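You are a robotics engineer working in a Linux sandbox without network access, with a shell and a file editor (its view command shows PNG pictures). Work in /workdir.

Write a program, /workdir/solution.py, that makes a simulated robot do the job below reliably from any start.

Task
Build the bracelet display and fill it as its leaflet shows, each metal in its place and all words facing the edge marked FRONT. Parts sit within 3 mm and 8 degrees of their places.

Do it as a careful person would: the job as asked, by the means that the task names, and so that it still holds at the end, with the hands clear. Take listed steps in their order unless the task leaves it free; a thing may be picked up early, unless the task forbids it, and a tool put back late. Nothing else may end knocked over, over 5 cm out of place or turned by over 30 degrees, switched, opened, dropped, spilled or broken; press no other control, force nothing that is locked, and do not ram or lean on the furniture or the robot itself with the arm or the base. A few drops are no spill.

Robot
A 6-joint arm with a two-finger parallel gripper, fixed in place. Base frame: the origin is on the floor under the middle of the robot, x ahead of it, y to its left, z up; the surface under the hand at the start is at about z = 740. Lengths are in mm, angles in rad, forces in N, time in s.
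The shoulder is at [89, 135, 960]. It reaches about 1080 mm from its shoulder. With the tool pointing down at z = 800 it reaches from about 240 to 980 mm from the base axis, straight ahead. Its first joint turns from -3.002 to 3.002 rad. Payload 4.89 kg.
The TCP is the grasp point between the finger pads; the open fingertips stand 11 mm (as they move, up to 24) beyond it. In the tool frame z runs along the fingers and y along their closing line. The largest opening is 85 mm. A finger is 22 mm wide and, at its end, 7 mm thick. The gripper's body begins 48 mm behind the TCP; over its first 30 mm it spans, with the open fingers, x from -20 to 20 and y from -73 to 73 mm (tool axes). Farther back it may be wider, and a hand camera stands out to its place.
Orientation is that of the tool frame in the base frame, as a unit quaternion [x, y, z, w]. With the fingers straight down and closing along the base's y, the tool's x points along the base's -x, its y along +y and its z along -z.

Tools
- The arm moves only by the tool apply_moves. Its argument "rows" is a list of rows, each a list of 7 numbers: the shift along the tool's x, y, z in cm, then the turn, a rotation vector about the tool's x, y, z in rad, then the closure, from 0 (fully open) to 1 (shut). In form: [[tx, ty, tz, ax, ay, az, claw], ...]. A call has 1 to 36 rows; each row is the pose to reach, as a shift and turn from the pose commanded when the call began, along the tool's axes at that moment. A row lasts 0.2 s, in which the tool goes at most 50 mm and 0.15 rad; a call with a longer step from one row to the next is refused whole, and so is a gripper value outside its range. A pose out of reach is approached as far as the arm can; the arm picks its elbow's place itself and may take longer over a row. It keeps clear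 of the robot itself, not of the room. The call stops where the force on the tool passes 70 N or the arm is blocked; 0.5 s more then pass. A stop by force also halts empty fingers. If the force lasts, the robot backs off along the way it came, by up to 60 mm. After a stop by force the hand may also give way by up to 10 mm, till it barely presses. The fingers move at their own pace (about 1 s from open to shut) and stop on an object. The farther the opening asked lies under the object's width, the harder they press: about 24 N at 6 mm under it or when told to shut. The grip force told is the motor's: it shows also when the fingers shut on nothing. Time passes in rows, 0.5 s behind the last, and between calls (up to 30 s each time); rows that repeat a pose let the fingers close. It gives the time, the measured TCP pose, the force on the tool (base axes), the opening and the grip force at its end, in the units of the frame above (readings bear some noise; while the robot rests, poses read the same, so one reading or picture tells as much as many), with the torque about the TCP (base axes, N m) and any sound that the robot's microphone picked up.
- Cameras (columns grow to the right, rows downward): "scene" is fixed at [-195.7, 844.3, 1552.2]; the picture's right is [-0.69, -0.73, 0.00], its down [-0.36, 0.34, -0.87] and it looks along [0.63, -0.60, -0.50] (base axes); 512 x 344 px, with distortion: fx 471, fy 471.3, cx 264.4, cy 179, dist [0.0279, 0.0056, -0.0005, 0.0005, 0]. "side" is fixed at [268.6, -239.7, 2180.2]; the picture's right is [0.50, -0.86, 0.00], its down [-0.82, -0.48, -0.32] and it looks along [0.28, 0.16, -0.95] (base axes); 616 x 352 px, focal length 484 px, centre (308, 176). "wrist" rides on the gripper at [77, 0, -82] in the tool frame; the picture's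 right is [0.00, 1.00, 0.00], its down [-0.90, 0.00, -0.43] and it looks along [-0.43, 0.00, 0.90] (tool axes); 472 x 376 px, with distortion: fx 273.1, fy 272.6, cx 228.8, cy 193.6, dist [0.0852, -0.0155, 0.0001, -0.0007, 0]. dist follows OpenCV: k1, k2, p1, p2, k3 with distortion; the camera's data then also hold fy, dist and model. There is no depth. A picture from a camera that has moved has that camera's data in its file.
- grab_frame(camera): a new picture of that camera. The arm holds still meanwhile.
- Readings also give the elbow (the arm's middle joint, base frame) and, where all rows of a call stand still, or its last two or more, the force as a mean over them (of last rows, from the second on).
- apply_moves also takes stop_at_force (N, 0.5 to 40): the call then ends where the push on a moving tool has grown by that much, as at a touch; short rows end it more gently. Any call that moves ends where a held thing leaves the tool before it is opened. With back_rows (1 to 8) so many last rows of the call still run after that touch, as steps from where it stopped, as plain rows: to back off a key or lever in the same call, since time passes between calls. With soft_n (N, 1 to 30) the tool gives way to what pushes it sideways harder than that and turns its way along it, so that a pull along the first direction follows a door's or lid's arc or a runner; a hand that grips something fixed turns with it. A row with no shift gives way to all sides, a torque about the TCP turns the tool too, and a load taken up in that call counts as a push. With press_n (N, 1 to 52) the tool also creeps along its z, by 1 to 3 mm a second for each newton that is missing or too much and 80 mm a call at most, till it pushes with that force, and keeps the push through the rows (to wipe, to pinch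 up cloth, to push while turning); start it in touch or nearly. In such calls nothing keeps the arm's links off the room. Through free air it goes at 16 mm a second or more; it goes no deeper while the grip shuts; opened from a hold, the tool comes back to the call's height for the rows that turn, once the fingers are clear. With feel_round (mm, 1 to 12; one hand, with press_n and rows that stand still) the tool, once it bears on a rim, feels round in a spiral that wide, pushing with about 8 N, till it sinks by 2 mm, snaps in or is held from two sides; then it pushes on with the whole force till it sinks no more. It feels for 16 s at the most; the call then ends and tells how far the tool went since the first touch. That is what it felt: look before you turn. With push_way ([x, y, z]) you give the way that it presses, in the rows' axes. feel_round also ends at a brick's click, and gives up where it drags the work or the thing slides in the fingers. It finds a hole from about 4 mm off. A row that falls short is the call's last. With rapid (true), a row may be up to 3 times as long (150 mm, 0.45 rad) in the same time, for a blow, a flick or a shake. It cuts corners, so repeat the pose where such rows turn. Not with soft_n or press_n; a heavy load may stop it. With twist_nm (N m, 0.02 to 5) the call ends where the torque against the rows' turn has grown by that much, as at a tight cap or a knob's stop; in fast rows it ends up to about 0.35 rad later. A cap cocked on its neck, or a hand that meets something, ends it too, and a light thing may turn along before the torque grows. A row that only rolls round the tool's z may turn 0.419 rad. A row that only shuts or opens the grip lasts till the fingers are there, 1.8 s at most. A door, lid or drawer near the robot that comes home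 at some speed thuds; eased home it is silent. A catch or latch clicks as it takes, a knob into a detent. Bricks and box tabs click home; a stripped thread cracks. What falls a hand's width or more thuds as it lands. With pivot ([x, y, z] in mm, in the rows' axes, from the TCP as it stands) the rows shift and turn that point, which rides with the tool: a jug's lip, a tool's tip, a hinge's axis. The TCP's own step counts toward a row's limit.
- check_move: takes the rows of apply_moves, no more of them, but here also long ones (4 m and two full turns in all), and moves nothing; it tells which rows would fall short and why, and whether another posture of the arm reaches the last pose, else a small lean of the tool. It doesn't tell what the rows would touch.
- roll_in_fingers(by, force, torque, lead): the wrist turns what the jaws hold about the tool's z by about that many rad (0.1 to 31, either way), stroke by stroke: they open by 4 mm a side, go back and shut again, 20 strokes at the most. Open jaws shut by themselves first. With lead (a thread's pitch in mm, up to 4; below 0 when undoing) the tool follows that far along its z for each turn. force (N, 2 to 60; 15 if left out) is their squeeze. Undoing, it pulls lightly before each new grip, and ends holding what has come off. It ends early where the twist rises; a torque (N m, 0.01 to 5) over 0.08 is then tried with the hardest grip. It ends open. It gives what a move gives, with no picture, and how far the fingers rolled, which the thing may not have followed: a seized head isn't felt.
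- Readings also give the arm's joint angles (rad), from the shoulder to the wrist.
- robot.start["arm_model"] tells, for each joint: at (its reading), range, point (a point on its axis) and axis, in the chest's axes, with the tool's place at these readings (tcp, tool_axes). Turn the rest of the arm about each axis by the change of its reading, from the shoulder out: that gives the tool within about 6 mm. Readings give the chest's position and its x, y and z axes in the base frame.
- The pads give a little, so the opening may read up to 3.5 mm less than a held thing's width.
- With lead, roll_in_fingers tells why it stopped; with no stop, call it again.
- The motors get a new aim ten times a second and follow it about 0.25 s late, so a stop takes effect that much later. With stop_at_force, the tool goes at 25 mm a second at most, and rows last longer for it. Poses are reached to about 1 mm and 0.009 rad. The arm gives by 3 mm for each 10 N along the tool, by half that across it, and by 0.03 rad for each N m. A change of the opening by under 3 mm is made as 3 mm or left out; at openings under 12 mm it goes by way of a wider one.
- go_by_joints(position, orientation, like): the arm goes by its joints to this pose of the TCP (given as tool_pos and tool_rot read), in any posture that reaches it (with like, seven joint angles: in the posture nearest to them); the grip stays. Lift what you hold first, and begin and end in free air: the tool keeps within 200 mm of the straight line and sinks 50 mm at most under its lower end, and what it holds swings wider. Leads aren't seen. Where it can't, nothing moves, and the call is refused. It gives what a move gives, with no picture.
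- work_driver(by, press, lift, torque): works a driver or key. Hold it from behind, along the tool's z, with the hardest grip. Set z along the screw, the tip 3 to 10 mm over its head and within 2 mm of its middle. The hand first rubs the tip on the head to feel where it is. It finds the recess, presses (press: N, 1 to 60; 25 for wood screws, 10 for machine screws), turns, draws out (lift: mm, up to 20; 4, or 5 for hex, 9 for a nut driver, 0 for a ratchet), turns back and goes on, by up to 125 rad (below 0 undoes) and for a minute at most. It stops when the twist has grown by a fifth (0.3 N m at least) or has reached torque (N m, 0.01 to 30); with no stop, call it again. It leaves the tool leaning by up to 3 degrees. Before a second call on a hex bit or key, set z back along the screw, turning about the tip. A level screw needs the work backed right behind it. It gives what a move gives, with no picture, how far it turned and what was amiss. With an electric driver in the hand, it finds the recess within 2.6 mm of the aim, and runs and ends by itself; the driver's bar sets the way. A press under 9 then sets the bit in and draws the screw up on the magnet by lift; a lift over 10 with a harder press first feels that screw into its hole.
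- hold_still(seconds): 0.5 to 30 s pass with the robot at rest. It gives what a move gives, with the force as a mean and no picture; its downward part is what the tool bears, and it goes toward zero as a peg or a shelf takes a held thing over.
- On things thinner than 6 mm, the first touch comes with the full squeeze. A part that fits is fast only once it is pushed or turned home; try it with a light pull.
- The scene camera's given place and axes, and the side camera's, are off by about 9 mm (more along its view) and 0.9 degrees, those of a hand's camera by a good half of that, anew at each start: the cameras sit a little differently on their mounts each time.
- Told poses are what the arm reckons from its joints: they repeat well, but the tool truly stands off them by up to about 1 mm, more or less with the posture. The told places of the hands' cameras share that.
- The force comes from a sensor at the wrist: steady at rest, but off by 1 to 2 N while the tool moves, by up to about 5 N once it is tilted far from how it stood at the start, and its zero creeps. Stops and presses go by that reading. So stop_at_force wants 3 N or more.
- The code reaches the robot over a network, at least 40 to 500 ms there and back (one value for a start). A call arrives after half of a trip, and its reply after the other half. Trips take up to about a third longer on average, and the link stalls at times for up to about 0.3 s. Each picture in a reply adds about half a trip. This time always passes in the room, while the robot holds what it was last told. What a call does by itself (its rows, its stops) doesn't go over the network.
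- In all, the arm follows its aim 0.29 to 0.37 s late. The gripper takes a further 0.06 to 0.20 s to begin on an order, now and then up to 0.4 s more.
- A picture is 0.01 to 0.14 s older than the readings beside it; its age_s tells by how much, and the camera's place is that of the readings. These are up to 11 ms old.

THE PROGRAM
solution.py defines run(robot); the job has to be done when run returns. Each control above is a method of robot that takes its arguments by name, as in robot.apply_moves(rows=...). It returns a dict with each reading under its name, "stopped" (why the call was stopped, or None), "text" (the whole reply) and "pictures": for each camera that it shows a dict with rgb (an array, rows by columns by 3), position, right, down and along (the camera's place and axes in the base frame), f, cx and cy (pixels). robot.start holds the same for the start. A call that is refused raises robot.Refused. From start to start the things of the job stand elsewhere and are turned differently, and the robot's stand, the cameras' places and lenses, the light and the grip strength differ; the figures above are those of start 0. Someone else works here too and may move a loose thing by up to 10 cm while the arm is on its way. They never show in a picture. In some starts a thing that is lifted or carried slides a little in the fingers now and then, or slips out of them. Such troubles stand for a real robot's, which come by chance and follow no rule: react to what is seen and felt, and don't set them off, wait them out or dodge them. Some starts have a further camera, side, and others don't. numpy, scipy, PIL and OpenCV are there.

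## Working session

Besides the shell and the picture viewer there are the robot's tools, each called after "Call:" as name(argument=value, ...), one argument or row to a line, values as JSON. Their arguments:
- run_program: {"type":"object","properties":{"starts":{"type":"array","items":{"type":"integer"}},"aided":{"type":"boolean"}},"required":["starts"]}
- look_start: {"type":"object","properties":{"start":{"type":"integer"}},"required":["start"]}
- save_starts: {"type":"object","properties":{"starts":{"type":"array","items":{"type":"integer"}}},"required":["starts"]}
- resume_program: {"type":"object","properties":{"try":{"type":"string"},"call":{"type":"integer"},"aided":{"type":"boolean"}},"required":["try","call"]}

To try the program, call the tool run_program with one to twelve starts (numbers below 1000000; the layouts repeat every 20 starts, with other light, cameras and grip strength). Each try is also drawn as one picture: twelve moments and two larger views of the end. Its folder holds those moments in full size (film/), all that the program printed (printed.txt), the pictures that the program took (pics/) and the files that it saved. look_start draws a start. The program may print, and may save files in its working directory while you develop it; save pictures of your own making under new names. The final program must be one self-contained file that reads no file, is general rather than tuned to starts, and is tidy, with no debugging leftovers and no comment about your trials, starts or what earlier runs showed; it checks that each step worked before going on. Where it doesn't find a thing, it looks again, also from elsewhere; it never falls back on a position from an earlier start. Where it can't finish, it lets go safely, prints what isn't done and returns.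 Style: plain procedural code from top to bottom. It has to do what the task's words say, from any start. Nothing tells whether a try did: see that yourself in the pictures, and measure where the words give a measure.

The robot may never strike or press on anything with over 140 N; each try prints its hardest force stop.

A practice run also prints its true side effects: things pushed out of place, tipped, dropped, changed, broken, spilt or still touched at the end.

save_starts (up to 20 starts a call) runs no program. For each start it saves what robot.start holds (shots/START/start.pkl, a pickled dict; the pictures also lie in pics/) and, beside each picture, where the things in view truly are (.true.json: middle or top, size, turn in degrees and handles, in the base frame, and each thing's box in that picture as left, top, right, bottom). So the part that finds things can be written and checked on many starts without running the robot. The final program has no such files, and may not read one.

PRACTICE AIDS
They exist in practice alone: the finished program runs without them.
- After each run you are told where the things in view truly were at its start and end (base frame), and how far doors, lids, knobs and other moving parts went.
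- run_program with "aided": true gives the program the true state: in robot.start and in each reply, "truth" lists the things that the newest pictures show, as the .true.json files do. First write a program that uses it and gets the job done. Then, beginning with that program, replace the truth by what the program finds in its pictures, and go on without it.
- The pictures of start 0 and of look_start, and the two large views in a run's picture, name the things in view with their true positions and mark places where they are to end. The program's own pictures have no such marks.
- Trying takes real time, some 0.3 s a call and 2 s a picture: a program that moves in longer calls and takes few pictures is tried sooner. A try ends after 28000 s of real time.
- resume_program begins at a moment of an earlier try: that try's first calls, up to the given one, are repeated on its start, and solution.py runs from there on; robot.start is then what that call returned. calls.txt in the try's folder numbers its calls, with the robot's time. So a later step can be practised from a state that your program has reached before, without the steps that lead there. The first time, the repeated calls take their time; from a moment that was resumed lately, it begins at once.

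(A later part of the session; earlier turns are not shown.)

Call:
run_program(
  starts=[73,74,75,76,77,79,80,90],
)

```text
start 73: the program ran to its end; ended at 2178 s after 1231 calls; force stops 1, the hardest at 70 N; side effects: none; picture: runs/039_start73/film.png
truly, at the start (base frame, mm): display plinth middle [556.0, 460.0, 749.0], turned -39.0 degrees; stepped side middle [408.0, 741.0, 815.0], turned 45.0 degrees; cuff former middle [723.0, 356.0, 761.0], turned -118.0 degrees; aluminium wide cuff middle [571.0, 120.0, 747.0], turned 160.0 degrees; stepped side middle [438.0, 770.0, 815.0], turned 45.0 degrees; cuff former middle [779.0, 298.0, 761.0], turned 97.0 degrees; brass wide cuff middle [706.0, 175.0, 755.0], turned -45.0 degrees; cuff former middle [870.0, 212.0, 761.0], turned -45.0 degrees; cuff former middle [960.0, 222.0, 758.0], turned -173.0 degrees; display step middle [329.0, 661.0, 766.0], turned -45.0 degrees; cuff former middle [792.0, 389.0, 761.0], turned -45.0 degrees; copper wide cuff middle [819.0, 161.0, 755.0], turned -45.0 degrees; display step middle [272.0, 605.0, 766.0], turned -45.0 degrees; cuff former middle [856.0, 325.0, 761.0], turned -45.0 degrees; aluminium wide cuff middle [666.0, 240.0, 755.0], turned 66.0 degrees; brass wide cuff middle [755.0, 225.0, 755.0], turned -45.0 degrees
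truly, at the end (base frame, mm): display plinth middle [556.0, 460.0, 749.0], turned -39.0 degrees; stepped side middle [644.0, 389.0, 809.0], turned -39.0 degrees; cuff former middle [571.0, 478.0, 842.0], turned 141.0 degrees; aluminium wide cuff middle [466.0, 457.0, 800.0], turned -38.0 degrees; stepped side middle [469.0, 532.0, 809.0], turned -39.0 degrees; cuff former middle [468.0, 459.0, 806.0], turned -39.0 degrees; brass wide cuff middle [518.0, 414.0, 800.0], turned -39.0 degrees; cuff former middle [520.0, 416.0, 806.0], turned 141.0 degrees; cuff former middle [624.0, 435.0, 842.0], turned 141.0 degrees; display step middle [571.0, 478.0, 828.0], turned 141.0 degrees; cuff former middle [518.0, 521.0, 842.0], turned 141.0 degrees; copper wide cuff middle [571.0, 371.0, 800.0], turned -40.0 degrees; display step middle [520.0, 416.0, 792.0], turned -40.0 degrees; cuff former middle [573.0, 373.0, 806.0], turned 140.0 degrees; aluminium wide cuff middle [569.0, 477.0, 836.0], turned -39.0 degrees; brass wide cuff middle [623.0, 433.0, 836.0], turned -40.0 degrees
The step slipped out of the fingers.
The step slipped out of the fingers.
The cuff slipped out of the fingers.
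The display is built and filled.
cpu 613

start 74: the program ran to its end; ended at 2071 s after 1076 calls; force stops 0; side effects: none; picture: runs/039_start74/film.png
truly, at the start (base frame, mm): display plinth middle [488.0, 460.0, 749.0], turned -45.0 degrees; stepped side middle [344.0, 732.0, 815.0], turned 46.0 degrees; cuff former middle [672.0, 339.0, 761.0], turned -45.0 degrees; aluminium wide cuff middle [534.0, 247.0, 754.0], turned 16.0 degrees; stepped side middle [373.0, 763.0, 815.0], turned 46.0 degrees; cuff former middle [735.0, 276.0, 761.0], turned -45.0 degrees; brass wide cuff middle [513.0, 117.0, 747.0], turned 94.0 degrees; cuff former middle [799.0, 212.0, 761.0], turned -45.0 degrees; cuff former middle [872.0, 279.0, 761.0], turned 67.0 degrees; display step middle [267.0, 651.0, 766.0], turned -44.0 degrees; cuff former middle [710.0, 406.0, 761.0], turned -150.0 degrees; copper wide cuff middle [748.0, 161.0, 755.0], turned -45.0 degrees; display step middle [212.0, 593.0, 766.0], turned -44.0 degrees; cuff former middle [785.0, 325.0, 761.0], turned -45.0 degrees; aluminium wide cuff middle [590.0, 316.0, 755.0], turned -146.0 degrees; brass wide cuff middle [684.0, 225.0, 755.0], turned -45.0 degrees
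truly, at the end (base frame, mm): display plinth middle [488.0, 459.0, 749.0], turned -45.0 degrees; stepped side middle [568.0, 380.0, 809.0], turned -45.0 degrees; cuff former middle [456.0, 523.0, 842.0], turned 135.0 degrees; aluminium wide cuff middle [504.0, 474.0, 836.0], turned -44.0 degrees; stepped side middle [408.0, 540.0, 809.0], turned -45.0 degrees; cuff former middle [448.0, 419.0, 806.0], turned 136.0 degrees; brass wide cuff middle [446.0, 417.0, 800.0], turned -45.0 degrees; cuff former middle [399.0, 467.0, 806.0], turned 135.0 degrees; cuff former middle [504.0, 475.0, 842.0], turned -45.0 degrees; display step middle [504.0, 475.0, 828.0], turned 135.0 degrees; cuff former middle [552.0, 427.0, 842.0], turned 136.0 degrees; copper wide cuff middle [455.0, 522.0, 836.0], turned -45.0 degrees; display step middle [448.0, 419.0, 792.0], turned 135.0 degrees; cuff former middle [496.0, 371.0, 806.0], turned 136.0 degrees; aluminium wide cuff middle [398.0, 466.0, 800.0], turned -45.0 degrees; brass wide cuff middle [550.0, 426.0, 836.0], turned -44.0 degrees
The cuff slipped out of the fingers.
The display is built and filled.
cpu 227

start 75: the program ran to its end; ended at 2468 s after 1288 calls; force stops 0; side effects: none; picture: runs/039_start75/film.png
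truly, at the start (base frame, mm): display plinth middle [661.0, -20.0, 749.0], turned -94.0 degrees; stepped side middle [765.0, 289.0, 815.0], turned 3.0 degrees; cuff former middle [721.0, -211.0, 761.0], turned -27.0 degrees; aluminium wide cuff middle [460.0, -399.0, 747.0], turned 149.0 degrees; stepped side middle [807.0, 291.0, 815.0], turned 3.0 degrees; cuff former middle [707.0, -291.0, 761.0], turned -81.0 degrees; brass wide cuff middle [573.0, -325.0, 755.0], turned -90.0 degrees; cuff former middle [715.0, -415.0, 761.0], turned -90.0 degrees; cuff former middle [804.0, -407.0, 761.0], turned 147.0 degrees; display step middle [653.0, 282.0, 766.0], turned -87.0 degrees; cuff former middle [809.0, -199.0, 761.0], turned -75.0 degrees; copper wide cuff middle [623.0, -432.0, 755.0], turned -170.0 degrees; display step middle [573.0, 278.0, 766.0], turned -87.0 degrees; cuff former middle [778.0, -302.0, 761.0], turned -171.0 degrees; aluminium wide cuff middle [582.0, -212.0, 755.0], turned 144.0 degrees; brass wide cuff middle [643.0, -325.0, 755.0], turned -90.0 degrees
truly, at the end (base frame, mm): display plinth middle [661.0, -20.0, 749.0], turned -94.0 degrees; stepped side middle [654.0, -133.0, 809.0], turned -94.0 degrees; cuff former middle [680.0, -90.0, 842.0], turned -92.0 degrees; aluminium wide cuff middle [608.0, 51.0, 800.0], turned -93.0 degrees; stepped side middle [670.0, 92.0, 809.0], turned -94.0 degrees; cuff former middle [605.0, -17.0, 806.0], turned 87.0 degrees; brass wide cuff middle [603.0, -17.0, 800.0], turned -93.0 degrees; cuff former middle [610.0, 51.0, 806.0], turned 87.0 degrees; cuff former middle [689.0, 46.0, 842.0], turned 86.0 degrees; display step middle [685.0, -22.0, 828.0], turned 86.0 degrees; cuff former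 middle [601.0, -85.0, 806.0], turned 86.0 degrees; copper wide cuff middle [687.0, 46.0, 836.0], turned -94.0 degrees; display step middle [605.0, -17.0, 792.0], turned 86.0 degrees; cuff former middle [685.0, -21.0, 842.0], turned 86.0 degrees; aluminium wide cuff middle [683.0, -21.0, 836.0], turned -94.0 degrees; brass wide cuff middle [678.0, -89.0, 836.0], turned -92.0 degrees
The cuff slipped out of the fingers.
The display is built and filled.
cpu 307

start 76: the program ran to its end; ended at 3021 s after 1542 calls; force stops 0; side effects: none; picture: runs/039_start76/film.png
truly, at the start (base frame, mm): display plinth middle [520.0, 416.0, 749.0], turned -130.0 degrees; stepped side middle [389.0, 688.0, 815.0], turned 48.0 degrees; cuff former middle [723.0, 296.0, 761.0], turned -45.0 degrees; aluminium wide cuff middle [547.0, 184.0, 752.0], turned -155.0 degrees; stepped side middle [417.0, 719.0, 815.0], turned 48.0 degrees; cuff former middle [771.0, 240.0, 761.0], turned -45.0 degrees; brass wide cuff middle [670.0, 140.0, 755.0], turned -45.0 degrees; cuff former middle [834.0, 177.0, 761.0], turned -45.0 degrees; cuff former middle [922.0, 231.0, 761.0], turned -80.0 degrees; display step middle [314.0, 605.0, 766.0], turned -42.0 degrees; cuff former middle [740.0, 377.0, 761.0], turned -34.0 degrees; copper wide cuff middle [783.0, 126.0, 755.0], turned -45.0 degrees; display step middle [261.0, 545.0, 766.0], turned -42.0 degrees; cuff former middle [829.0, 346.0, 759.0], turned 66.0 degrees; aluminium wide cuff middle [656.0, 253.0, 755.0], turned -45.0 degrees; brass wide cuff middle [720.0, 189.0, 755.0], turned -45.0 degrees
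truly, at the end (base frame, mm): display plinth middle [520.0, 416.0, 749.0], turned -130.0 degrees; stepped side middle [594.0, 502.0, 809.0], turned -130.0 degrees; cuff former middle [521.0, 506.0, 806.0], turned -130.0 degrees; aluminium wide cuff middle [537.0, 403.0, 836.0], turned -132.0 degrees; stepped side middle [447.0, 329.0, 809.0], turned -130.0 degrees; cuff former middle [433.0, 401.0, 806.0], turned -130.0 degrees; brass wide cuff middle [475.0, 455.0, 800.0], turned -130.0 degrees; cuff former middle [477.0, 454.0, 806.0], turned -130.0 degrees; cuff former middle [538.0, 401.0, 842.0], turned -130.0 degrees; display step middle [538.0, 401.0, 828.0], turned 50.0 degrees; cuff former middle [582.0, 453.0, 842.0], turned -132.0 degrees; copper wide cuff middle [581.0, 455.0, 836.0], turned -134.0 degrees; display step middle [477.0, 453.0, 792.0], turned -130.0 degrees; cuff former middle [494.0, 349.0, 842.0], turned 50.0 degrees; aluminium wide cuff middle [519.0, 507.0, 800.0], turned -130.0 degrees; brass wide cuff middle [492.0, 351.0, 836.0], turned -130.0 degrees
The step slipped out of the fingers.
The step slipped out of the fingers.
The former slipped out of the fingers.
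The cuff slipped out of the fingers.
The display is built and filled.
cpu 1581

start 77: the program ran to its end; ended at 2523 s after 1405 calls; force stops 0; side effects: none; picture: runs/039_start77/film.png
truly, at the start (base frame, mm): display plinth middle [537.0, 334.0, 749.0], turned -138.0 degrees; stepped side middle [435.0, 643.0, 815.0], turned 55.0 degrees; cuff former middle [743.0, 269.0, 761.0], turned -45.0 degrees; aluminium wide cuff middle [559.0, 72.0, 747.0], turned -24.0 degrees; stepped side middle [459.0, 677.0, 815.0], turned 55.0 degrees; cuff former middle [806.0, 205.0, 761.0], turned -45.0 degrees; brass wide cuff middle [621.0, 185.0, 755.0], turned 37.0 degrees; cuff former middle [907.0, 98.0, 758.0], turned -3.0 degrees; cuff former middle [951.0, 169.0, 761.0], turned -113.0 degrees; display step middle [371.0, 551.0, 766.0], turned -35.0 degrees; cuff former middle [778.0, 339.0, 761.0], turned 112.0 degrees; copper wide cuff middle [810.0, 50.0, 755.0], turned 76.0 degrees; display step middle [325.0, 485.0, 766.0], turned -35.0 degrees; cuff former middle [856.0, 254.0, 761.0], turned -45.0 degrees; aluminium wide cuff middle [692.0, 218.0, 755.0], turned -45.0 degrees; brass wide cuff middle [755.0, 154.0, 755.0], turned -45.0 degrees
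truly, at the end (base frame, mm): display plinth middle [537.0, 333.0, 749.0], turned -138.0 degrees; stepped side middle [454.0, 257.0, 809.0], turned -138.0 degrees; cuff former middle [448.0, 331.0, 806.0], turned -139.0 degrees; aluminium wide cuff middle [547.0, 423.0, 800.0], turned -139.0 degrees; stepped side middle [622.0, 409.0, 809.0], turned -138.0 degrees; cuff former middle [552.0, 315.0, 842.0], turned -139.0 degrees; brass wide cuff middle [497.0, 378.0, 800.0], turned -139.0 degrees; cuff former middle [502.0, 270.0, 842.0], turned 41.0 degrees; cuff former middle [603.0, 361.0, 842.0], turned -139.0 degrees; display step middle [552.0, 315.0, 828.0], turned -138.0 degrees; cuff former middle [549.0, 421.0, 806.0], turned 42.0 degrees; copper wide cuff middle [447.0, 332.0, 800.0], turned -136.0 degrees; display step middle [499.0, 376.0, 792.0], turned -138.0 degrees; cuff former middle [499.0, 376.0, 806.0], turned -139.0 degrees; aluminium wide cuff middle [550.0, 317.0, 836.0], turned -139.0 degrees; brass wide cuff middle [500.0, 272.0, 836.0], turned -138.0 degrees
The step slipped out of the fingers.
The cuff slipped out of the fingers.
The cuff slipped out of the fingers.
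The display is built and filled.
cpu 564

start 79: the program ran to its end; ended at 3103 s after 1444 calls; force stops 0; side effects: none; picture: runs/039_start79/film.png
truly, at the start (base frame, mm): display plinth middle [392.0, 523.0, 749.0], turned -39.0 degrees; stepped side middle [263.0, 820.0, 815.0], turned 46.0 degrees; cuff former middle [592.0, 431.0, 761.0], turned -10.0 degrees; aluminium wide cuff middle [373.0, 278.0, 747.0], turned -109.0 degrees; stepped side middle [292.0, 850.0, 815.0], turned 46.0 degrees; cuff former middle [665.0, 346.0, 761.0], turned -45.0 degrees; brass wide cuff middle [535.0, 106.0, 747.0], turned -16.0 degrees; cuff former middle [728.0, 283.0, 761.0], turned -45.0 degrees; cuff former middle [804.0, 305.0, 761.0], turned 170.0 degrees; display step middle [186.0, 739.0, 766.0], turned -44.0 degrees; cuff former middle [632.0, 516.0, 759.0], turned 45.0 degrees; copper wide cuff middle [644.0, 165.0, 755.0], turned 54.0 degrees; display step middle [130.0, 681.0, 766.0], turned -44.0 degrees; cuff former middle [714.0, 396.0, 761.0], turned -45.0 degrees; aluminium wide cuff middle [550.0, 359.0, 755.0], turned -45.0 degrees; brass wide cuff middle [614.0, 296.0, 755.0], turned -45.0 degrees
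truly, at the end (base frame, mm): display plinth middle [392.0, 523.0, 749.0], turned -39.0 degrees; stepped side middle [480.0, 452.0, 809.0], turned -39.0 degrees; cuff former middle [408.0, 540.0, 842.0], turned -39.0 degrees; aluminium wide cuff middle [302.0, 521.0, 800.0], turned -40.0 degrees; stepped side middle [305.0, 595.0, 809.0], turned -39.0 degrees; cuff former middle [356.0, 478.0, 806.0], turned 141.0 degrees; brass wide cuff middle [458.0, 495.0, 836.0], turned -41.0 degrees; cuff former middle [304.0, 522.0, 806.0], turned -39.0 degrees; cuff former middle [409.0, 435.0, 806.0], turned -38.0 degrees; display step middle [357.0, 478.0, 792.0], turned 141.0 degrees; cuff former middle [460.0, 497.0, 842.0], turned -41.0 degrees; copper wide cuff middle [407.0, 433.0, 800.0], turned -39.0 degrees; display step middle [408.0, 540.0, 828.0], turned 141.0 degrees; cuff former middle [355.0, 584.0, 842.0], turned -39.0 degrees; aluminium wide cuff middle [406.0, 538.0, 836.0], turned -40.0 degrees; brass wide cuff middle [355.0, 476.0, 800.0], turned -39.0 degrees
The cuff slipped out of the fingers.
The cuff slipped out of the fingers.
The cuff slipped out of the fingers.
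The display is built and filled.
cpu 542

start 80: the program ran to its end; ended at 1948 s after 1009 calls; force stops 0; side effects: none; picture: runs/039_start80/film.png
truly, at the start (base frame, mm): display plinth middle [667.0, -17.0, 749.0], turned -169.0 degrees; stepped side middle [758.0, 305.0, 815.0], turned -8.0 degrees; cuff former middle [715.0, -235.0, 761.0], turned -90.0 degrees; aluminium wide cuff middle [573.0, -235.0, 755.0], turned -90.0 degrees; stepped side middle [799.0, 299.0, 815.0], turned -8.0 degrees; cuff former middle [715.0, -325.0, 761.0], turned -90.0 degrees; brass wide cuff middle [563.0, -359.0, 755.0], turned -123.0 degrees; cuff former middle [720.0, -432.0, 761.0], turned 9.0 degrees; cuff former middle [813.0, -447.0, 761.0], turned -25.0 degrees; display step middle [647.0, 319.0, 766.0], turned -98.0 degrees; cuff former middle [785.0, -235.0, 761.0], turned -90.0 degrees; copper wide cuff middle [643.0, -415.0, 755.0], turned -90.0 degrees; display step middle [567.0, 330.0, 766.0], turned -98.0 degrees; cuff former middle [785.0, -325.0, 761.0], turned -90.0 degrees; aluminium wide cuff middle [643.0, -235.0, 755.0], turned -90.0 degrees; brass wide cuff middle [643.0, -325.0, 755.0], turned -90.0 degrees
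truly, at the end (base frame, mm): display plinth middle [666.0, -17.0, 749.0], turned -169.0 degrees; stepped side middle [555.0, -38.0, 809.0], turned -170.0 degrees; cuff former middle [604.0, -52.0, 842.0], turned -169.0 degrees; aluminium wide cuff middle [670.0, -37.0, 836.0], turned -169.0 degrees; stepped side middle [777.0, 4.0, 809.0], turned -169.0 degrees; cuff former middle [589.0, 27.0, 806.0], turned -169.0 degrees; brass wide cuff middle [657.0, 43.0, 800.0], turned -169.0 degrees; cuff former middle [657.0, 40.0, 806.0], turned 11.0 degrees; cuff former middle [723.0, 52.0, 806.0], turned 11.0 degrees; display step middle [671.0, -40.0, 828.0], turned -169.0 degrees; cuff former middle [671.0, -39.0, 842.0], turned -169.0 degrees; copper wide cuff middle [738.0, -24.0, 836.0], turned -172.0 degrees; display step middle [657.0, 39.0, 792.0], turned -169.0 degrees; cuff former middle [738.0, -27.0, 842.0], turned -169.0 degrees; aluminium wide cuff middle [722.0, 54.0, 800.0], turned -169.0 degrees; brass wide cuff middle [603.0, -50.0, 836.0], turned -170.0 degrees
The display is built and filled.
cpu 161

start 90: the program ran to its end; ended at 1779 s after 1149 calls; force stops 0; side effects: none; picture: runs/039_start90/film.png
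truly, at the start (base frame, mm): display plinth middle [470.0, 433.0, 749.0], turned -42.0 degrees; stepped side middle [316.0, 765.0, 815.0], turned 54.0 degrees; cuff former middle [672.0, 339.0, 761.0], turned -45.0 degrees; aluminium wide cuff middle [529.0, 132.0, 747.0], turned -101.0 degrees; stepped side middle [341.0, 799.0, 815.0], turned 54.0 degrees; cuff former middle [718.0, 277.0, 761.0], turned -56.0 degrees; brass wide cuff middle [611.0, 28.0, 747.0], turned 148.0 degrees; cuff former middle [829.0, 181.0, 761.0], turned -25.0 degrees; cuff former middle [893.0, 264.0, 761.0], turned 19.0 degrees; display step middle [250.0, 674.0, 766.0], turned -36.0 degrees; cuff former middle [758.0, 390.0, 761.0], turned 121.0 degrees; copper wide cuff middle [748.0, 161.0, 755.0], turned -45.0 degrees; display step middle [203.0, 610.0, 766.0], turned -36.0 degrees; cuff former middle [818.0, 305.0, 761.0], turned -48.0 degrees; aluminium wide cuff middle [591.0, 261.0, 755.0], turned 173.0 degrees; brass wide cuff middle [684.0, 225.0, 755.0], turned -45.0 degrees
truly, at the end (base frame, mm): display plinth middle [470.0, 433.0, 749.0], turned -42.0 degrees; stepped side middle [554.0, 358.0, 809.0], turned -42.0 degrees; cuff former middle [380.0, 437.0, 806.0], turned 138.0 degrees; aluminium wide cuff middle [379.0, 435.0, 800.0], turned -41.0 degrees; stepped side middle [386.0, 509.0, 809.0], turned -42.0 degrees; cuff former middle [536.0, 404.0, 842.0], turned -41.0 degrees; brass wide cuff middle [429.0, 390.0, 800.0], turned -40.0 degrees; cuff former middle [485.0, 450.0, 842.0], turned 137.0 degrees; cuff former middle [435.0, 495.0, 842.0], turned -42.0 degrees; display step middle [485.0, 449.0, 828.0], turned 138.0 degrees; cuff former middle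 [431.0, 392.0, 806.0], turned -40.0 degrees; copper wide cuff middle [433.0, 494.0, 836.0], turned -44.0 degrees; display step middle [431.0, 392.0, 792.0], turned 138.0 degrees; cuff former middle [481.0, 346.0, 806.0], turned 138.0 degrees; aluminium wide cuff middle [484.0, 448.0, 836.0], turned -43.0 degrees; brass wide cuff middle [534.0, 403.0, 836.0], turned -41.0 degrees
The step slipped out of the fingers.
The display is built and filled.
cpu 388
```

```bash
cd /workdir/dev; grep -h -A1 snag ../runs/039*/dbg.txt | grep -v '^--' | cut -c1-90; N=0 python3 rep.py '039*' | cut -c1-260; grep -H STOP ../runs/039*/dbg.txt | cut -c1-170; grep -H 'final.*False\|placed False' ../runs/039*/dbg.txt | cut -c1-170
```

```text
[174]   snag d -0.2 0.6 9.9 | -0.0 0.1 -0.1
[174]   down 0 0 True slide 0.0 d 0.3 0.2 -0.5 | -0.0 0.1 -0.1
[309]   snag d -0.4 -0.1 9.7 | 0.0 0.4 -0.1
[309]   down 0 0 True slide 0.0 d -0.6 -0.2 8.5 | -0.3 0.1 -0.1
039_start73 The display is built and filled. cpu 613 | max mm 1.4 deg 1.8 | retries {'lower': 2, 'upper': 2, 'copper cuff right f lower': 2}
039_start74 The display is built and filled. cpu 227 | max mm 1.6 deg 2.8 | retries {'copper cuff right f lower': 2}
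039_start75 The display is built and filled. cpu 307 | max mm 2.0 deg 2.6 | retries {'aluminium cuff middle f upper': 2, 'brass cuff middle f lower': 4, 'brass cuff right f upper': 2, 'copper cuff left f upper': 2}
039_start76 The display is built and filled. cpu 1581 | max mm 1.7 deg 4.2 | retries {'upper': 4, 'right f upper': 2, 'copper cuff right f lower': 2, 'copper cuff left f upper': 2}
039_start77 The display is built and filled. cpu 564 | max mm 1.8 deg 3.5 | retries {'lower': 3, 'left f lower': 2, 'copper cuff right f lower': 2, 'copper cuff left f upper': 2}
039_start79 The display is built and filled. cpu 542 | max mm 2.0 deg 2.8 | retries {'copper cuff right f lower': 6, 'copper cuff left f upper': 2, 'sign': 2}
039_start80 The display is built and filled. cpu 161 | max mm 1.6 deg 2.6 | retries {}
039_start90 The display is built and filled. cpu 388 | max mm 2.1 deg 2.5 | retries {'upper': 2, 'brass cuff middle f lower': 2}
../runs/039_start73/dbg.txt:[46] STOP travel<carry<carry<lower stopped in row 13: the held thing left the tool; the commanded pose is
../runs/039_start73/dbg.txt:[76] STOP travel<carry<carry<lower stopped in row 11: the held thing left the tool; the commanded pose is
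../runs/039_start73/dbg.txt:[215] STOP creep<lift<pick<place_part stopped in row 6: the force on the tool passed its limit at 70 N (the 
../runs/039_start73/dbg.txt:[216] STOP move<travel<carry<carry stopped in row 1: the held thing left the tool; the commanded pose is 
../runs/039_start74/dbg.txt:[177] STOP travel<carry<carry<lower stopped in row 13: the held thing left the tool; the commanded pose is
../runs/039_start75/dbg.txt:[145] STOP move<travel<carry<carry stopped in row 3: the held thing left the tool; the commanded pose is 
../runs/039_start76/dbg.txt:[57] STOP travel<carry<carry<lower stopped in row 9: the held thing left the tool; the commanded pose is 
../runs/039_start76/dbg.txt:[104] STOP lay_flat<put_down<turn_over<place_part stopped in row 11: the held thing left the tool; the commanded pose is
../runs/039_start76/dbg.txt:[197] STOP travel<carry<carry<lower stopped in row 11: the held thing left the tool; the commanded pose is
../runs/039_start76/dbg.txt:[271] STOP move<travel<carry<carry stopped in row 26: the held thing left the tool; the commanded pose is
../runs/039_start77/dbg.txt:[50] STOP travel<carry<carry<lower stopped in row 6: the held thing left the tool; the commanded pose is 
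../runs/039_start77/dbg.txt:[222] STOP travel<carry<carry<lower stopped in row 12: the held thing left the tool; the commanded pose is
../runs/039_start77/dbg.txt:[258] STOP travel<carry<carry<lower stopped in row 25: the held thing left the tool; the commanded pose is
../runs/039_start79/dbg.txt:[186] STOP travel<carry<carry<lower stopped in row 16: the held thing left the tool; the commanded pose is
../runs/039_start79/dbg.txt:[245] STOP move<travel<carry<carry stopped in row 6: the held thing left the tool; the commanded pose is 
../runs/039_start79/dbg.txt:[279] STOP creep<lift<pick<place_part stopped in row 11: the held thing left the tool; the commanded pose is
../runs/039_start90/dbg.txt:[56] STOP travel<carry<carry<lower stopped in row 18: the held thing left the tool; the commanded pose is
../runs/039_start75/dbg.txt:[243]   final brass cuff on the right former of the upper step False d -0.8 0.5 0.6 | 9.2 0.7 0.5
../runs/039_start75/dbg.txt:[243]   final brass cuff on the middle former of the lower step False d 1.1 1.1 1.8 | 1.2 -0.2 1.7
../runs/039_start75/dbg.txt:[253]   placed False d -0.3 1.0 0.2 | 10.4 0.0 -0.0
../runs/039_start75/dbg.txt:[270]   final brass cuff on the middle former of the lower step False d 1.1 1.5 1.8 | 0.8 -0.1 2.7
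../runs/039_start75/dbg.txt:[279]   final brass cuff on the middle former of the lower step False d 1.1 1.5 1.8 | 1.0 -0.0 2.5
../runs/039_start76/dbg.txt:[311]   placed False d -0.6 1.8 1.5 | -3.7 -0.6 0.2
../runs/039_start76/dbg.txt:[320]   placed False d -1.4 1.9 0.1 | -4.3 -0.0 0.1
../runs/039_start90/dbg.txt:[179]   placed False d -0.7 0.1 0.6 | 5.1 6.4 -2.6
```

```bash
cd /workdir/dev; R=../runs/039_start73; awk -F'[][]' '$2>=205 && $2<=250' $R/dbg.txt | cut -c1-130 | head -50; grep -n -B8 -A8 'look 215' $R/trace.txt | cut -c1-170
```

```text
[205]   hold 0.60 56.0 -0.0 -0.1 -0.0 | -0.2 0.0 -0.0
[206]   hold 0.70 56.0 -0.0 -0.1 -0.0 | -0.2 0.0 -0.1
[207]   hold 0.70 56.0 -0.0 -0.2 -0.0 | 0.1 -0.0 0.1
[207]   down 0 0 True slide 0.0 d 0.0 -0.0 0.4 | 0.1 -0.1 0.1
[209]   display 0.67 d -0.1 -0.1 -0.0 | -0.0 -0.0 -0.0
[209]   refit cuff 0.66 d 0.0 -0.0 0.0 | -0.1 -0.0 -0.0
[209]   placed True d 0.6 0.4 0.8 | -0.7 -0.4 -0.6
[209] snap 980
[209] == copper cuff on the right former of the lower step 820.9 162.0 748.0 | -44.6 0.0 -0.0
[211]   display 0.76 d 0.1 0.1 -0.2 | 0.1 -0.0 0.0
[211]   refit former 0.79 d -0.1 0.1 0.1 | -0.2 -0.0 -0.0
[213]   refit cuff 0.69 d 0.0 0.3 0.1 | -0.5 0.0 0.0
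[213]   grasp merit 3.8 room 4.6 w 57 0.0 0.0 22.3 | 54.0 0.0 0.0
[214]   refit cuff 0.67 d 0.0 -0.0 0.0 | -0.0 0.0 -0.0
[215]   hold 0.58 56.5 -0.0 -0.1 -0.3 | -0.4 -0.0 -0.1
[215] STOP creep<lift<pick<place_part stopped in row 6: the force on the tool passed its limit at 70 N (the 
[216]   twisted 0.27 5.1 1.6 -6.3 | 53.7 -0.1 -0.1
[216]   hold 0.27 34.0 0.0 0.0 0.0 | -0.3 -0.0 0.1
[216] STOP move<travel<carry<carry stopped in row 1: the held thing left the tool; the commanded pose is 
[216] snap 1008
[220]   display 0.27 d -0.6 -0.0 0.0 | -0.1 -0.0 -0.0
[220]   refit cuff 0.76 d 0.0 0.1 -0.1 | 1.3 0.0 0.0
[220] hunt wide 0.56 819.9 182.3 747.8 | -34.0 0.3 0.5
[224] hunt 0.60 819.8 182.5 747.9 | -33.9 1.0 0.2
[224]   way up 1 2.04 1.91
[228]   display 0.71 d -0.2 -0.1 0.1 | -0.0 -0.0 -0.0
[228]   refit cuff 0.60 d -0.1 -0.2 -0.1 | 0.4 -0.0 0.0
[228]   final brass cuff on the right former of the upper step True d 0.4 0.2 0.8 | -0.3 -0.4 -0.6
[228]   refit cuff 0.61 d -0.1 0.2 0.1 | 0.3 0.0 0.0
[228]   final brass cuff on the middle former of the lower step True d 0.3 -0.2 0.9 | 0.8 -0.9 0.2
[228]   refit cuff 0.64 d -0.0 -0.0 -0.0 | 0.5 0.0 0.0
[228]   final aluminium cuff on the middle former of the upper step True d -0.3 0.5 0.8 | 0.4 -0.8 0.1
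[228]   refit cuff 0.67 d -0.2 0.1 0.0 | -0.3 0.0 0.0
[228]   final aluminium cuff on the left former of the lower step True d 0.2 -0.4 0.4 | 1.4 -0.0 -0.0
[228]   refit former 0.75 d 0.5 0.1 0.1 | 0.2 -0.0 0.0
[228]   final left former of the upper step True d 0.3 -0.1 0.1 | 0.5 -0.0 -0.0
[228]   refit former 0.72 d 0.0 -0.0 -0.1 | -0.1 0.0 -0.0
[228]   final right former of the lower step True d 0.1 0.4 0.4 | -0.5 -0.0 -0.0
[228] snap 1045
[228] == copper cuff on the right former of the lower step 819.8 182.5 747.9 | -33.9 1.0 0.2
[231]   refit cuff 0.62 d 0.1 -0.1 0.1 | -0.4 -1.0 -0.2
[231]   way up 0 2.78 2.35
[233]   display 0.76 d 0.2 0.2 -0.0 | 0.1 0.0 0.0
[233]   refit former 0.77 d -0.0 0.0 -0.0 | 0.1 0.0 -0.0
[235]   refit cuff 0.64 d 0.1 0.3 -0.3 | -0.2 -0.0 0.0
[235]   grasp merit 3.8 room 4.5 w 57 0.0 0.0 22.3 | 54.0 0.0 0.0
[236]   refit cuff 0.62 d 0.0 -0.1 -0.0 | -0.2 0.0 0.0
[237]   hold 0.62 56.5 -0.9 0.1 -0.1 | -0.1 -0.0 -0.0
[238]   hold 0.65 56.5 -0.0 0.0 -0.0 | -0.5 -0.0 -0.1
[239]   hold 0.74 56.5 -0.0 0.1 -0.0 | 0.2 -0.0 -0.0
996-997 travel<view_from<pick<place_part 4  1764.1 [820.7, 161.7, 805.2] [-0.6, -0.6, -0.5] 64.0 0.0  
997-998 move<travel<view_from<pick 1  1765.2 [821.4, 162.9, 794.9] [-1.3, -1.3, 0.2] 64.0 0.1  
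998-999 look 214
999-1000 move<settle<pick<place_part 1  1766.6 [820.9, 161.7, 787.5] [-0.7, -1.3, -0.4] 64.0 0.1  
1000-1001 move<settle<pick<place_part 1  1767.6 [820.9, 161.7, 786.4] [-1.0, -0.4, 0.1] 64.0 0.0  
1001-1002 move<settle<pick<place_part 1  1768.6 [821.3, 162.7, 786.5] [-0.6, -0.9, -0.7] 64.0 0.0  
1002-1003 creep<pick<place_part<work_on 7 5 1770.8 [820.7, 161.8, 771.7] [-1.4, -1.3, -0.1] 64.0 0.0  
1003-1004 grip<pick<place_part<work_on 1  1772.9 [820.9, 162.2, 770.7] [-0.6, -1.1, -0.1] 56.5 25.8  
1004:1005 look 215
1005-1006 creep<lift<pick<place_part 12 20 1775.3 [821.7, 160.9, 784.6] [-1.1, -3.0, 8.5] 34.0 3.0 stopped in row 6: the force on the tool passed its 
1006-1007 look 216
1007-1008 move<travel<carry<carry 1  1778.7 [821.4, 162.3, 794.8] [-1.5, -0.9, -0.7] 0.0 19.8 stopped in row 1: the held thing left the tool; th 
1008-1009 move<hunt<hunt<build 5  1780.5 [821.0, 162.6, 874.5] [0.2, -1.0, -1.2] 0.0 19.7  
1009-1010 grip<hunt<hunt<build 1  1782.5 [821.0, 162.7, 874.3] [0.3, -0.7, -1.3] 84.8 0.0  
1010-1011 move<travel<view_from<views_round 3  1784.0 [820.6, 162.7, 921.0] [-0.6, -1.3, -1.1] 84.8 0.0  
1011-1012 travel<view_from<views_round<views_near 4  1785.6 [796.3, 97.2, 920.3] [0.8, -0.8, -0.5] 84.8 0.1  
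1012-1013 move<travel<view_from<views_round 1  1786.6 [795.6, 98.0, 921.2] [-0.2, -0.5, -0.5] 84.8 0.2  
```

```bash
cd /workdir/dev; R=../runs/039_start75; awk -F'[][]' '$2>=185 && $2<=300' $R/dbg.txt | grep -v 'snap\|final.*True\|display' | cut -c1-130 | head -70; cat ov.py | head -30
```

```text
[185]   refit cuff 0.58 d 0.0 0.0 0.0 | 0.0 -0.0 0.0
[185]   placed True d 1.5 -0.0 -0.1 | 2.2 -0.9 -2.1
[185] == brass cuff on the right former of the upper step 645.2 -326.0 748.0 | -90.4 0.0 -0.0
[187]   refit former 0.72 d -0.1 -0.1 -0.1 | 0.2 -0.0 0.0
[189]   refit cuff 0.56 d -0.6 0.0 0.3 | -0.8 -0.0 0.0
[189]   grasp merit 3.5 room 6.6 w 55 0.0 0.0 22.6 | 48.0 0.0 0.0
[190]   refit cuff 0.54 d -0.1 0.1 0.0 | 0.4 -0.0 -0.0
[191]   hold 0.61 54.7 -0.5 -0.6 -0.2 | 0.5 -0.0 -0.1
[192]   hold 0.64 54.7 -0.0 -0.1 -0.0 | -0.1 0.0 0.2
[193]   hold 0.69 54.7 0.0 -0.0 -0.0 | 0.0 0.0 0.0
[194]   hold 0.62 54.7 -0.0 -0.0 -0.0 | -0.3 -0.0 0.1
[194]   down 0 0 True slide 0.0 d 0.1 -0.1 0.2 | 0.0 0.4 0.1
[196]   refit cuff 0.39 d -0.2 -0.2 -0.1 | 0.1 0.0 -0.0
[196]   placed True d -0.3 0.7 0.2 | 3.1 2.0 2.8
[196] == copper cuff on the right former of the lower step 451.5 -217.1 740.0 | -112.7 0.0 0.0
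[198]   refit former 0.71 d 0.1 -0.1 0.0 | 0.1 0.0 0.0
[200]   refit cuff 0.76 d -0.1 -0.3 0.3 | -0.6 0.0 -0.0
[200]   grasp merit 3.8 room 4.5 w 57 0.0 0.0 22.3 | -54.0 0.0 0.0
[201]   refit cuff 0.69 d -0.0 0.0 -0.1 | -0.1 -0.0 -0.0
[202]   hold 0.66 56.0 -0.0 -0.3 -0.0 | -0.7 -0.0 -0.4
[203]   hold 0.74 56.0 -0.0 0.0 -0.0 | -0.0 0.0 -0.0
[204]   hold 0.73 56.0 -0.0 0.0 -0.0 | 0.4 -0.0 0.1
[205]   hold 0.72 56.0 -0.0 0.0 -0.0 | 0.3 0.0 0.1
[205]   down 0 0 True slide 0.0 d 0.1 0.1 -0.1 | 0.1 0.2 -0.2
[207]   refit cuff 0.58 d -0.0 0.0 0.1 | 0.1 -0.0 -0.0
[207]   placed True d 0.8 1.1 0.1 | 1.4 -0.0 -0.0
[207] == copper cuff on the left former of the upper step 622.9 -434.5 748.1 | -169.9 -0.0 -0.0
[209]   refit former 0.54 d 0.3 0.1 0.0 | 0.3 0.0 -0.0
[211]   refit cuff 0.03 d -0.0 0.6 -8.1 | 0.5 0.0 0.0
[215]   refit board 0.85 d 0.4 -0.8 -0.4 | -0.1 0.2 0.2
[215]   refit cuff 0.04 d 0.1 0.9 -0.1 | 1.7 0.0 0.0
[215]   refit cuff 0.50 d 0.0 -0.0 -0.0 | -0.4 -0.0 -0.0
[215] found cuff 0.50 694.0 -381.2 748.0 | -169.0 -0.0 -0.0
[215]   metals al[-0.12  0.02] co[ 0.86 -0.5 ] br[ 0.55 -1.14] br[ 0.52 -1.25] al[-0.04  0.01] co[ 1.02 -0.65]
[215] == copper cuff on the left former of the upper step 694.0 -381.2 748.0 | -169.4 -0.0 -0.0
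[217]   refit former 0.56 d -0.1 -0.0 0.1 | -0.1 -0.0 0.0
[219]   refit cuff 0.60 d -0.0 -0.1 0.1 | 0.9 0.0 0.0
[219]   grasp merit 4.2 room 5.2 w 57 0.0 0.0 22.3 | 126.0 0.0 0.0
[220]   refit cuff 0.56 d 0.0 -0.0 -0.0 | -0.0 -0.0 -0.0
[221]   hold 0.54 56.3 -0.0 -0.1 -0.0 | -0.2 -0.0 -0.5
[222]   hold 0.55 56.3 -0.0 -0.0 -0.0 | -0.6 0.0 0.0
[223]   hold 0.72 56.0 -0.2 -0.1 0.0 | 0.1 0.0 0.4
[224]   hold 0.60 56.0 -0.0 -0.0 -0.0 | -1.0 -0.0 -0.0
[224]   down 0 0 True slide 0.0 d -0.0 -0.4 0.6 | 0.1 0.0 0.1
[226]   refit cuff 0.55 d 0.0 -0.0 0.0 | 0.1 0.0 -0.0
[229]   refit cuff 0.47 d 0.2 -0.3 1.2 | 0.1 0.2 0.0
[229]   way up 0 2.62 2.28
[229]   placed True d 0.5 -0.4 1.4 | 1.6 0.2 0.0
[229] == sign 717.7 284.9 751.2 | -87.1 -0.1 -0.6
[233]   refit sign 0.64 d -0.4 0.4 0.7 | 0.0 0.2 0.6
[233]   grasp merit 5.0 room 22.1 w 4 0.0 0.0 38.4 | 0.0 0.0 0.0
[234]   refit sign 0.64 d 0.0 -0.1 0.0 | 0.0 0.0 0.0
[235]   hold 0.29 4.0 0.0 -0.3 0.0 | 0.0 -0.0 -0.0
[236]   hold 0.29 4.0 0.0 0.0 0.0 | -0.0 0.0 0.0
[237]   hold 0.28 4.0 0.0 0.1 0.0 | -0.0 0.0 0.0
[237]   down 0 0 True slide 0.0 d 0.2 0.0 0.3 | -0.1 -0.0 -0.3
[239]   refit sign 0.60 d -0.0 0.0 0.0 | 0.0 0.0 0.0
[239]   placed True d 0.1 0.7 0.0 | 0.1 0.0 0.1
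[243]   refit sign 0.75 d -0.2 -0.2 -0.1 | 0.1 -0.0 -0.1
[243]   refit cuff 0.59 d -0.4 0.4 -0.1 | -1.1 0.0 0.0
[243]   refit cuff 0.62 d 0.1 -0.2 0.1 | -0.9 0.0 -0.0
[243]   refit cuff 0.59 d -0.2 -0.2 0.2 | 6.1 -0.8 -2.4
[243]   final brass cuff on the right former of the upper step False d -0.8 0.5 0.6 | 9.2 0.7 0.5
[243]   refit cuff 0.59 d -0.1 1.0 1.9 | -1.0 1.0 3.9
[243]   final brass cuff on the middle former of the lower step False d 1.1 1.1 1.8 | 1.2 -0.2 1.7
[243]   refit cuff 0.67 d -0.9 0.4 0.2 | 0.2 -0.0 -0.0
[243]   refit cuff 0.58 d 0.2 0.2 0.0 | -0.5 0.0 0.0
[243] == brass cuff on the middle former of the lower step 605.4 -17.5 794.6 | -93.1 -0.2 1.7
[245]   refit cuff 0.55 d -0.0 0.0 0.1 | 0.0 0.0 -0.0
[248]   refit cuff 0.51 d -0.1 0.3 0.1 | -0.1 -0.0 -0.0
# usage: ov.py run idx,idx,.. [scale] [cols] [n=no overlay]   (state taken from the NEXT look unless index ends with '!')
from dbg import *
G=source('s0_head','s1_pose','s2_shape','s3_vision','s4_fit'); globals().update({k:v for k,v in G.items() if not k.startswith('__')})
run=glob.glob('/workdir/runs/'+sys.argv[1]+'*')[0]; L=views_of(G,run,[int(a.split(':')[0]) for a in sys.argv[2].split(',')] if len(sys.argv)>2 else [])
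if len(sys.argv)<3:
    print(' | '.join(f"{e['i']} n{e['n']} {e['by']}" for e in L)); sys.exit()
sc=float(sys.argv[3]) if len(sys.argv)>3 else 1.5; cols=int(sys.argv[4]) if len(sys.argv)>4 else 2; ims=[]
for a in sys.argv[2].split(','):
    i=int(a.split(':')[0]); j=int(a.split(':')[1]) if ':' in a else i
    v=L[i]; st=L[j]['state']; state['mount']=st['mount']; items=[]
    for p in st['parts']:
        if p['kind'] not in SHAPES: continue
        items.append((SHAPES[p['kind']], v['tool']@np.diag([-1.,1,-1,1])@st['in_hand'] if p is st['held'] else p['pose']))
    v['held']=[]
    if len(sys.argv)>5: items=[]
    v['rgb']=np.uint8(255*(v['rgb']/255.)**0.75)
    im=overlay(G,v,items,sc); cv2.putText(im,f"{i} {v['by']}",(5,im.shape[0]-8),0,.5,(0,255,255)); ims.append(im)
grid(ims,cols,'../pics/a.png')
```

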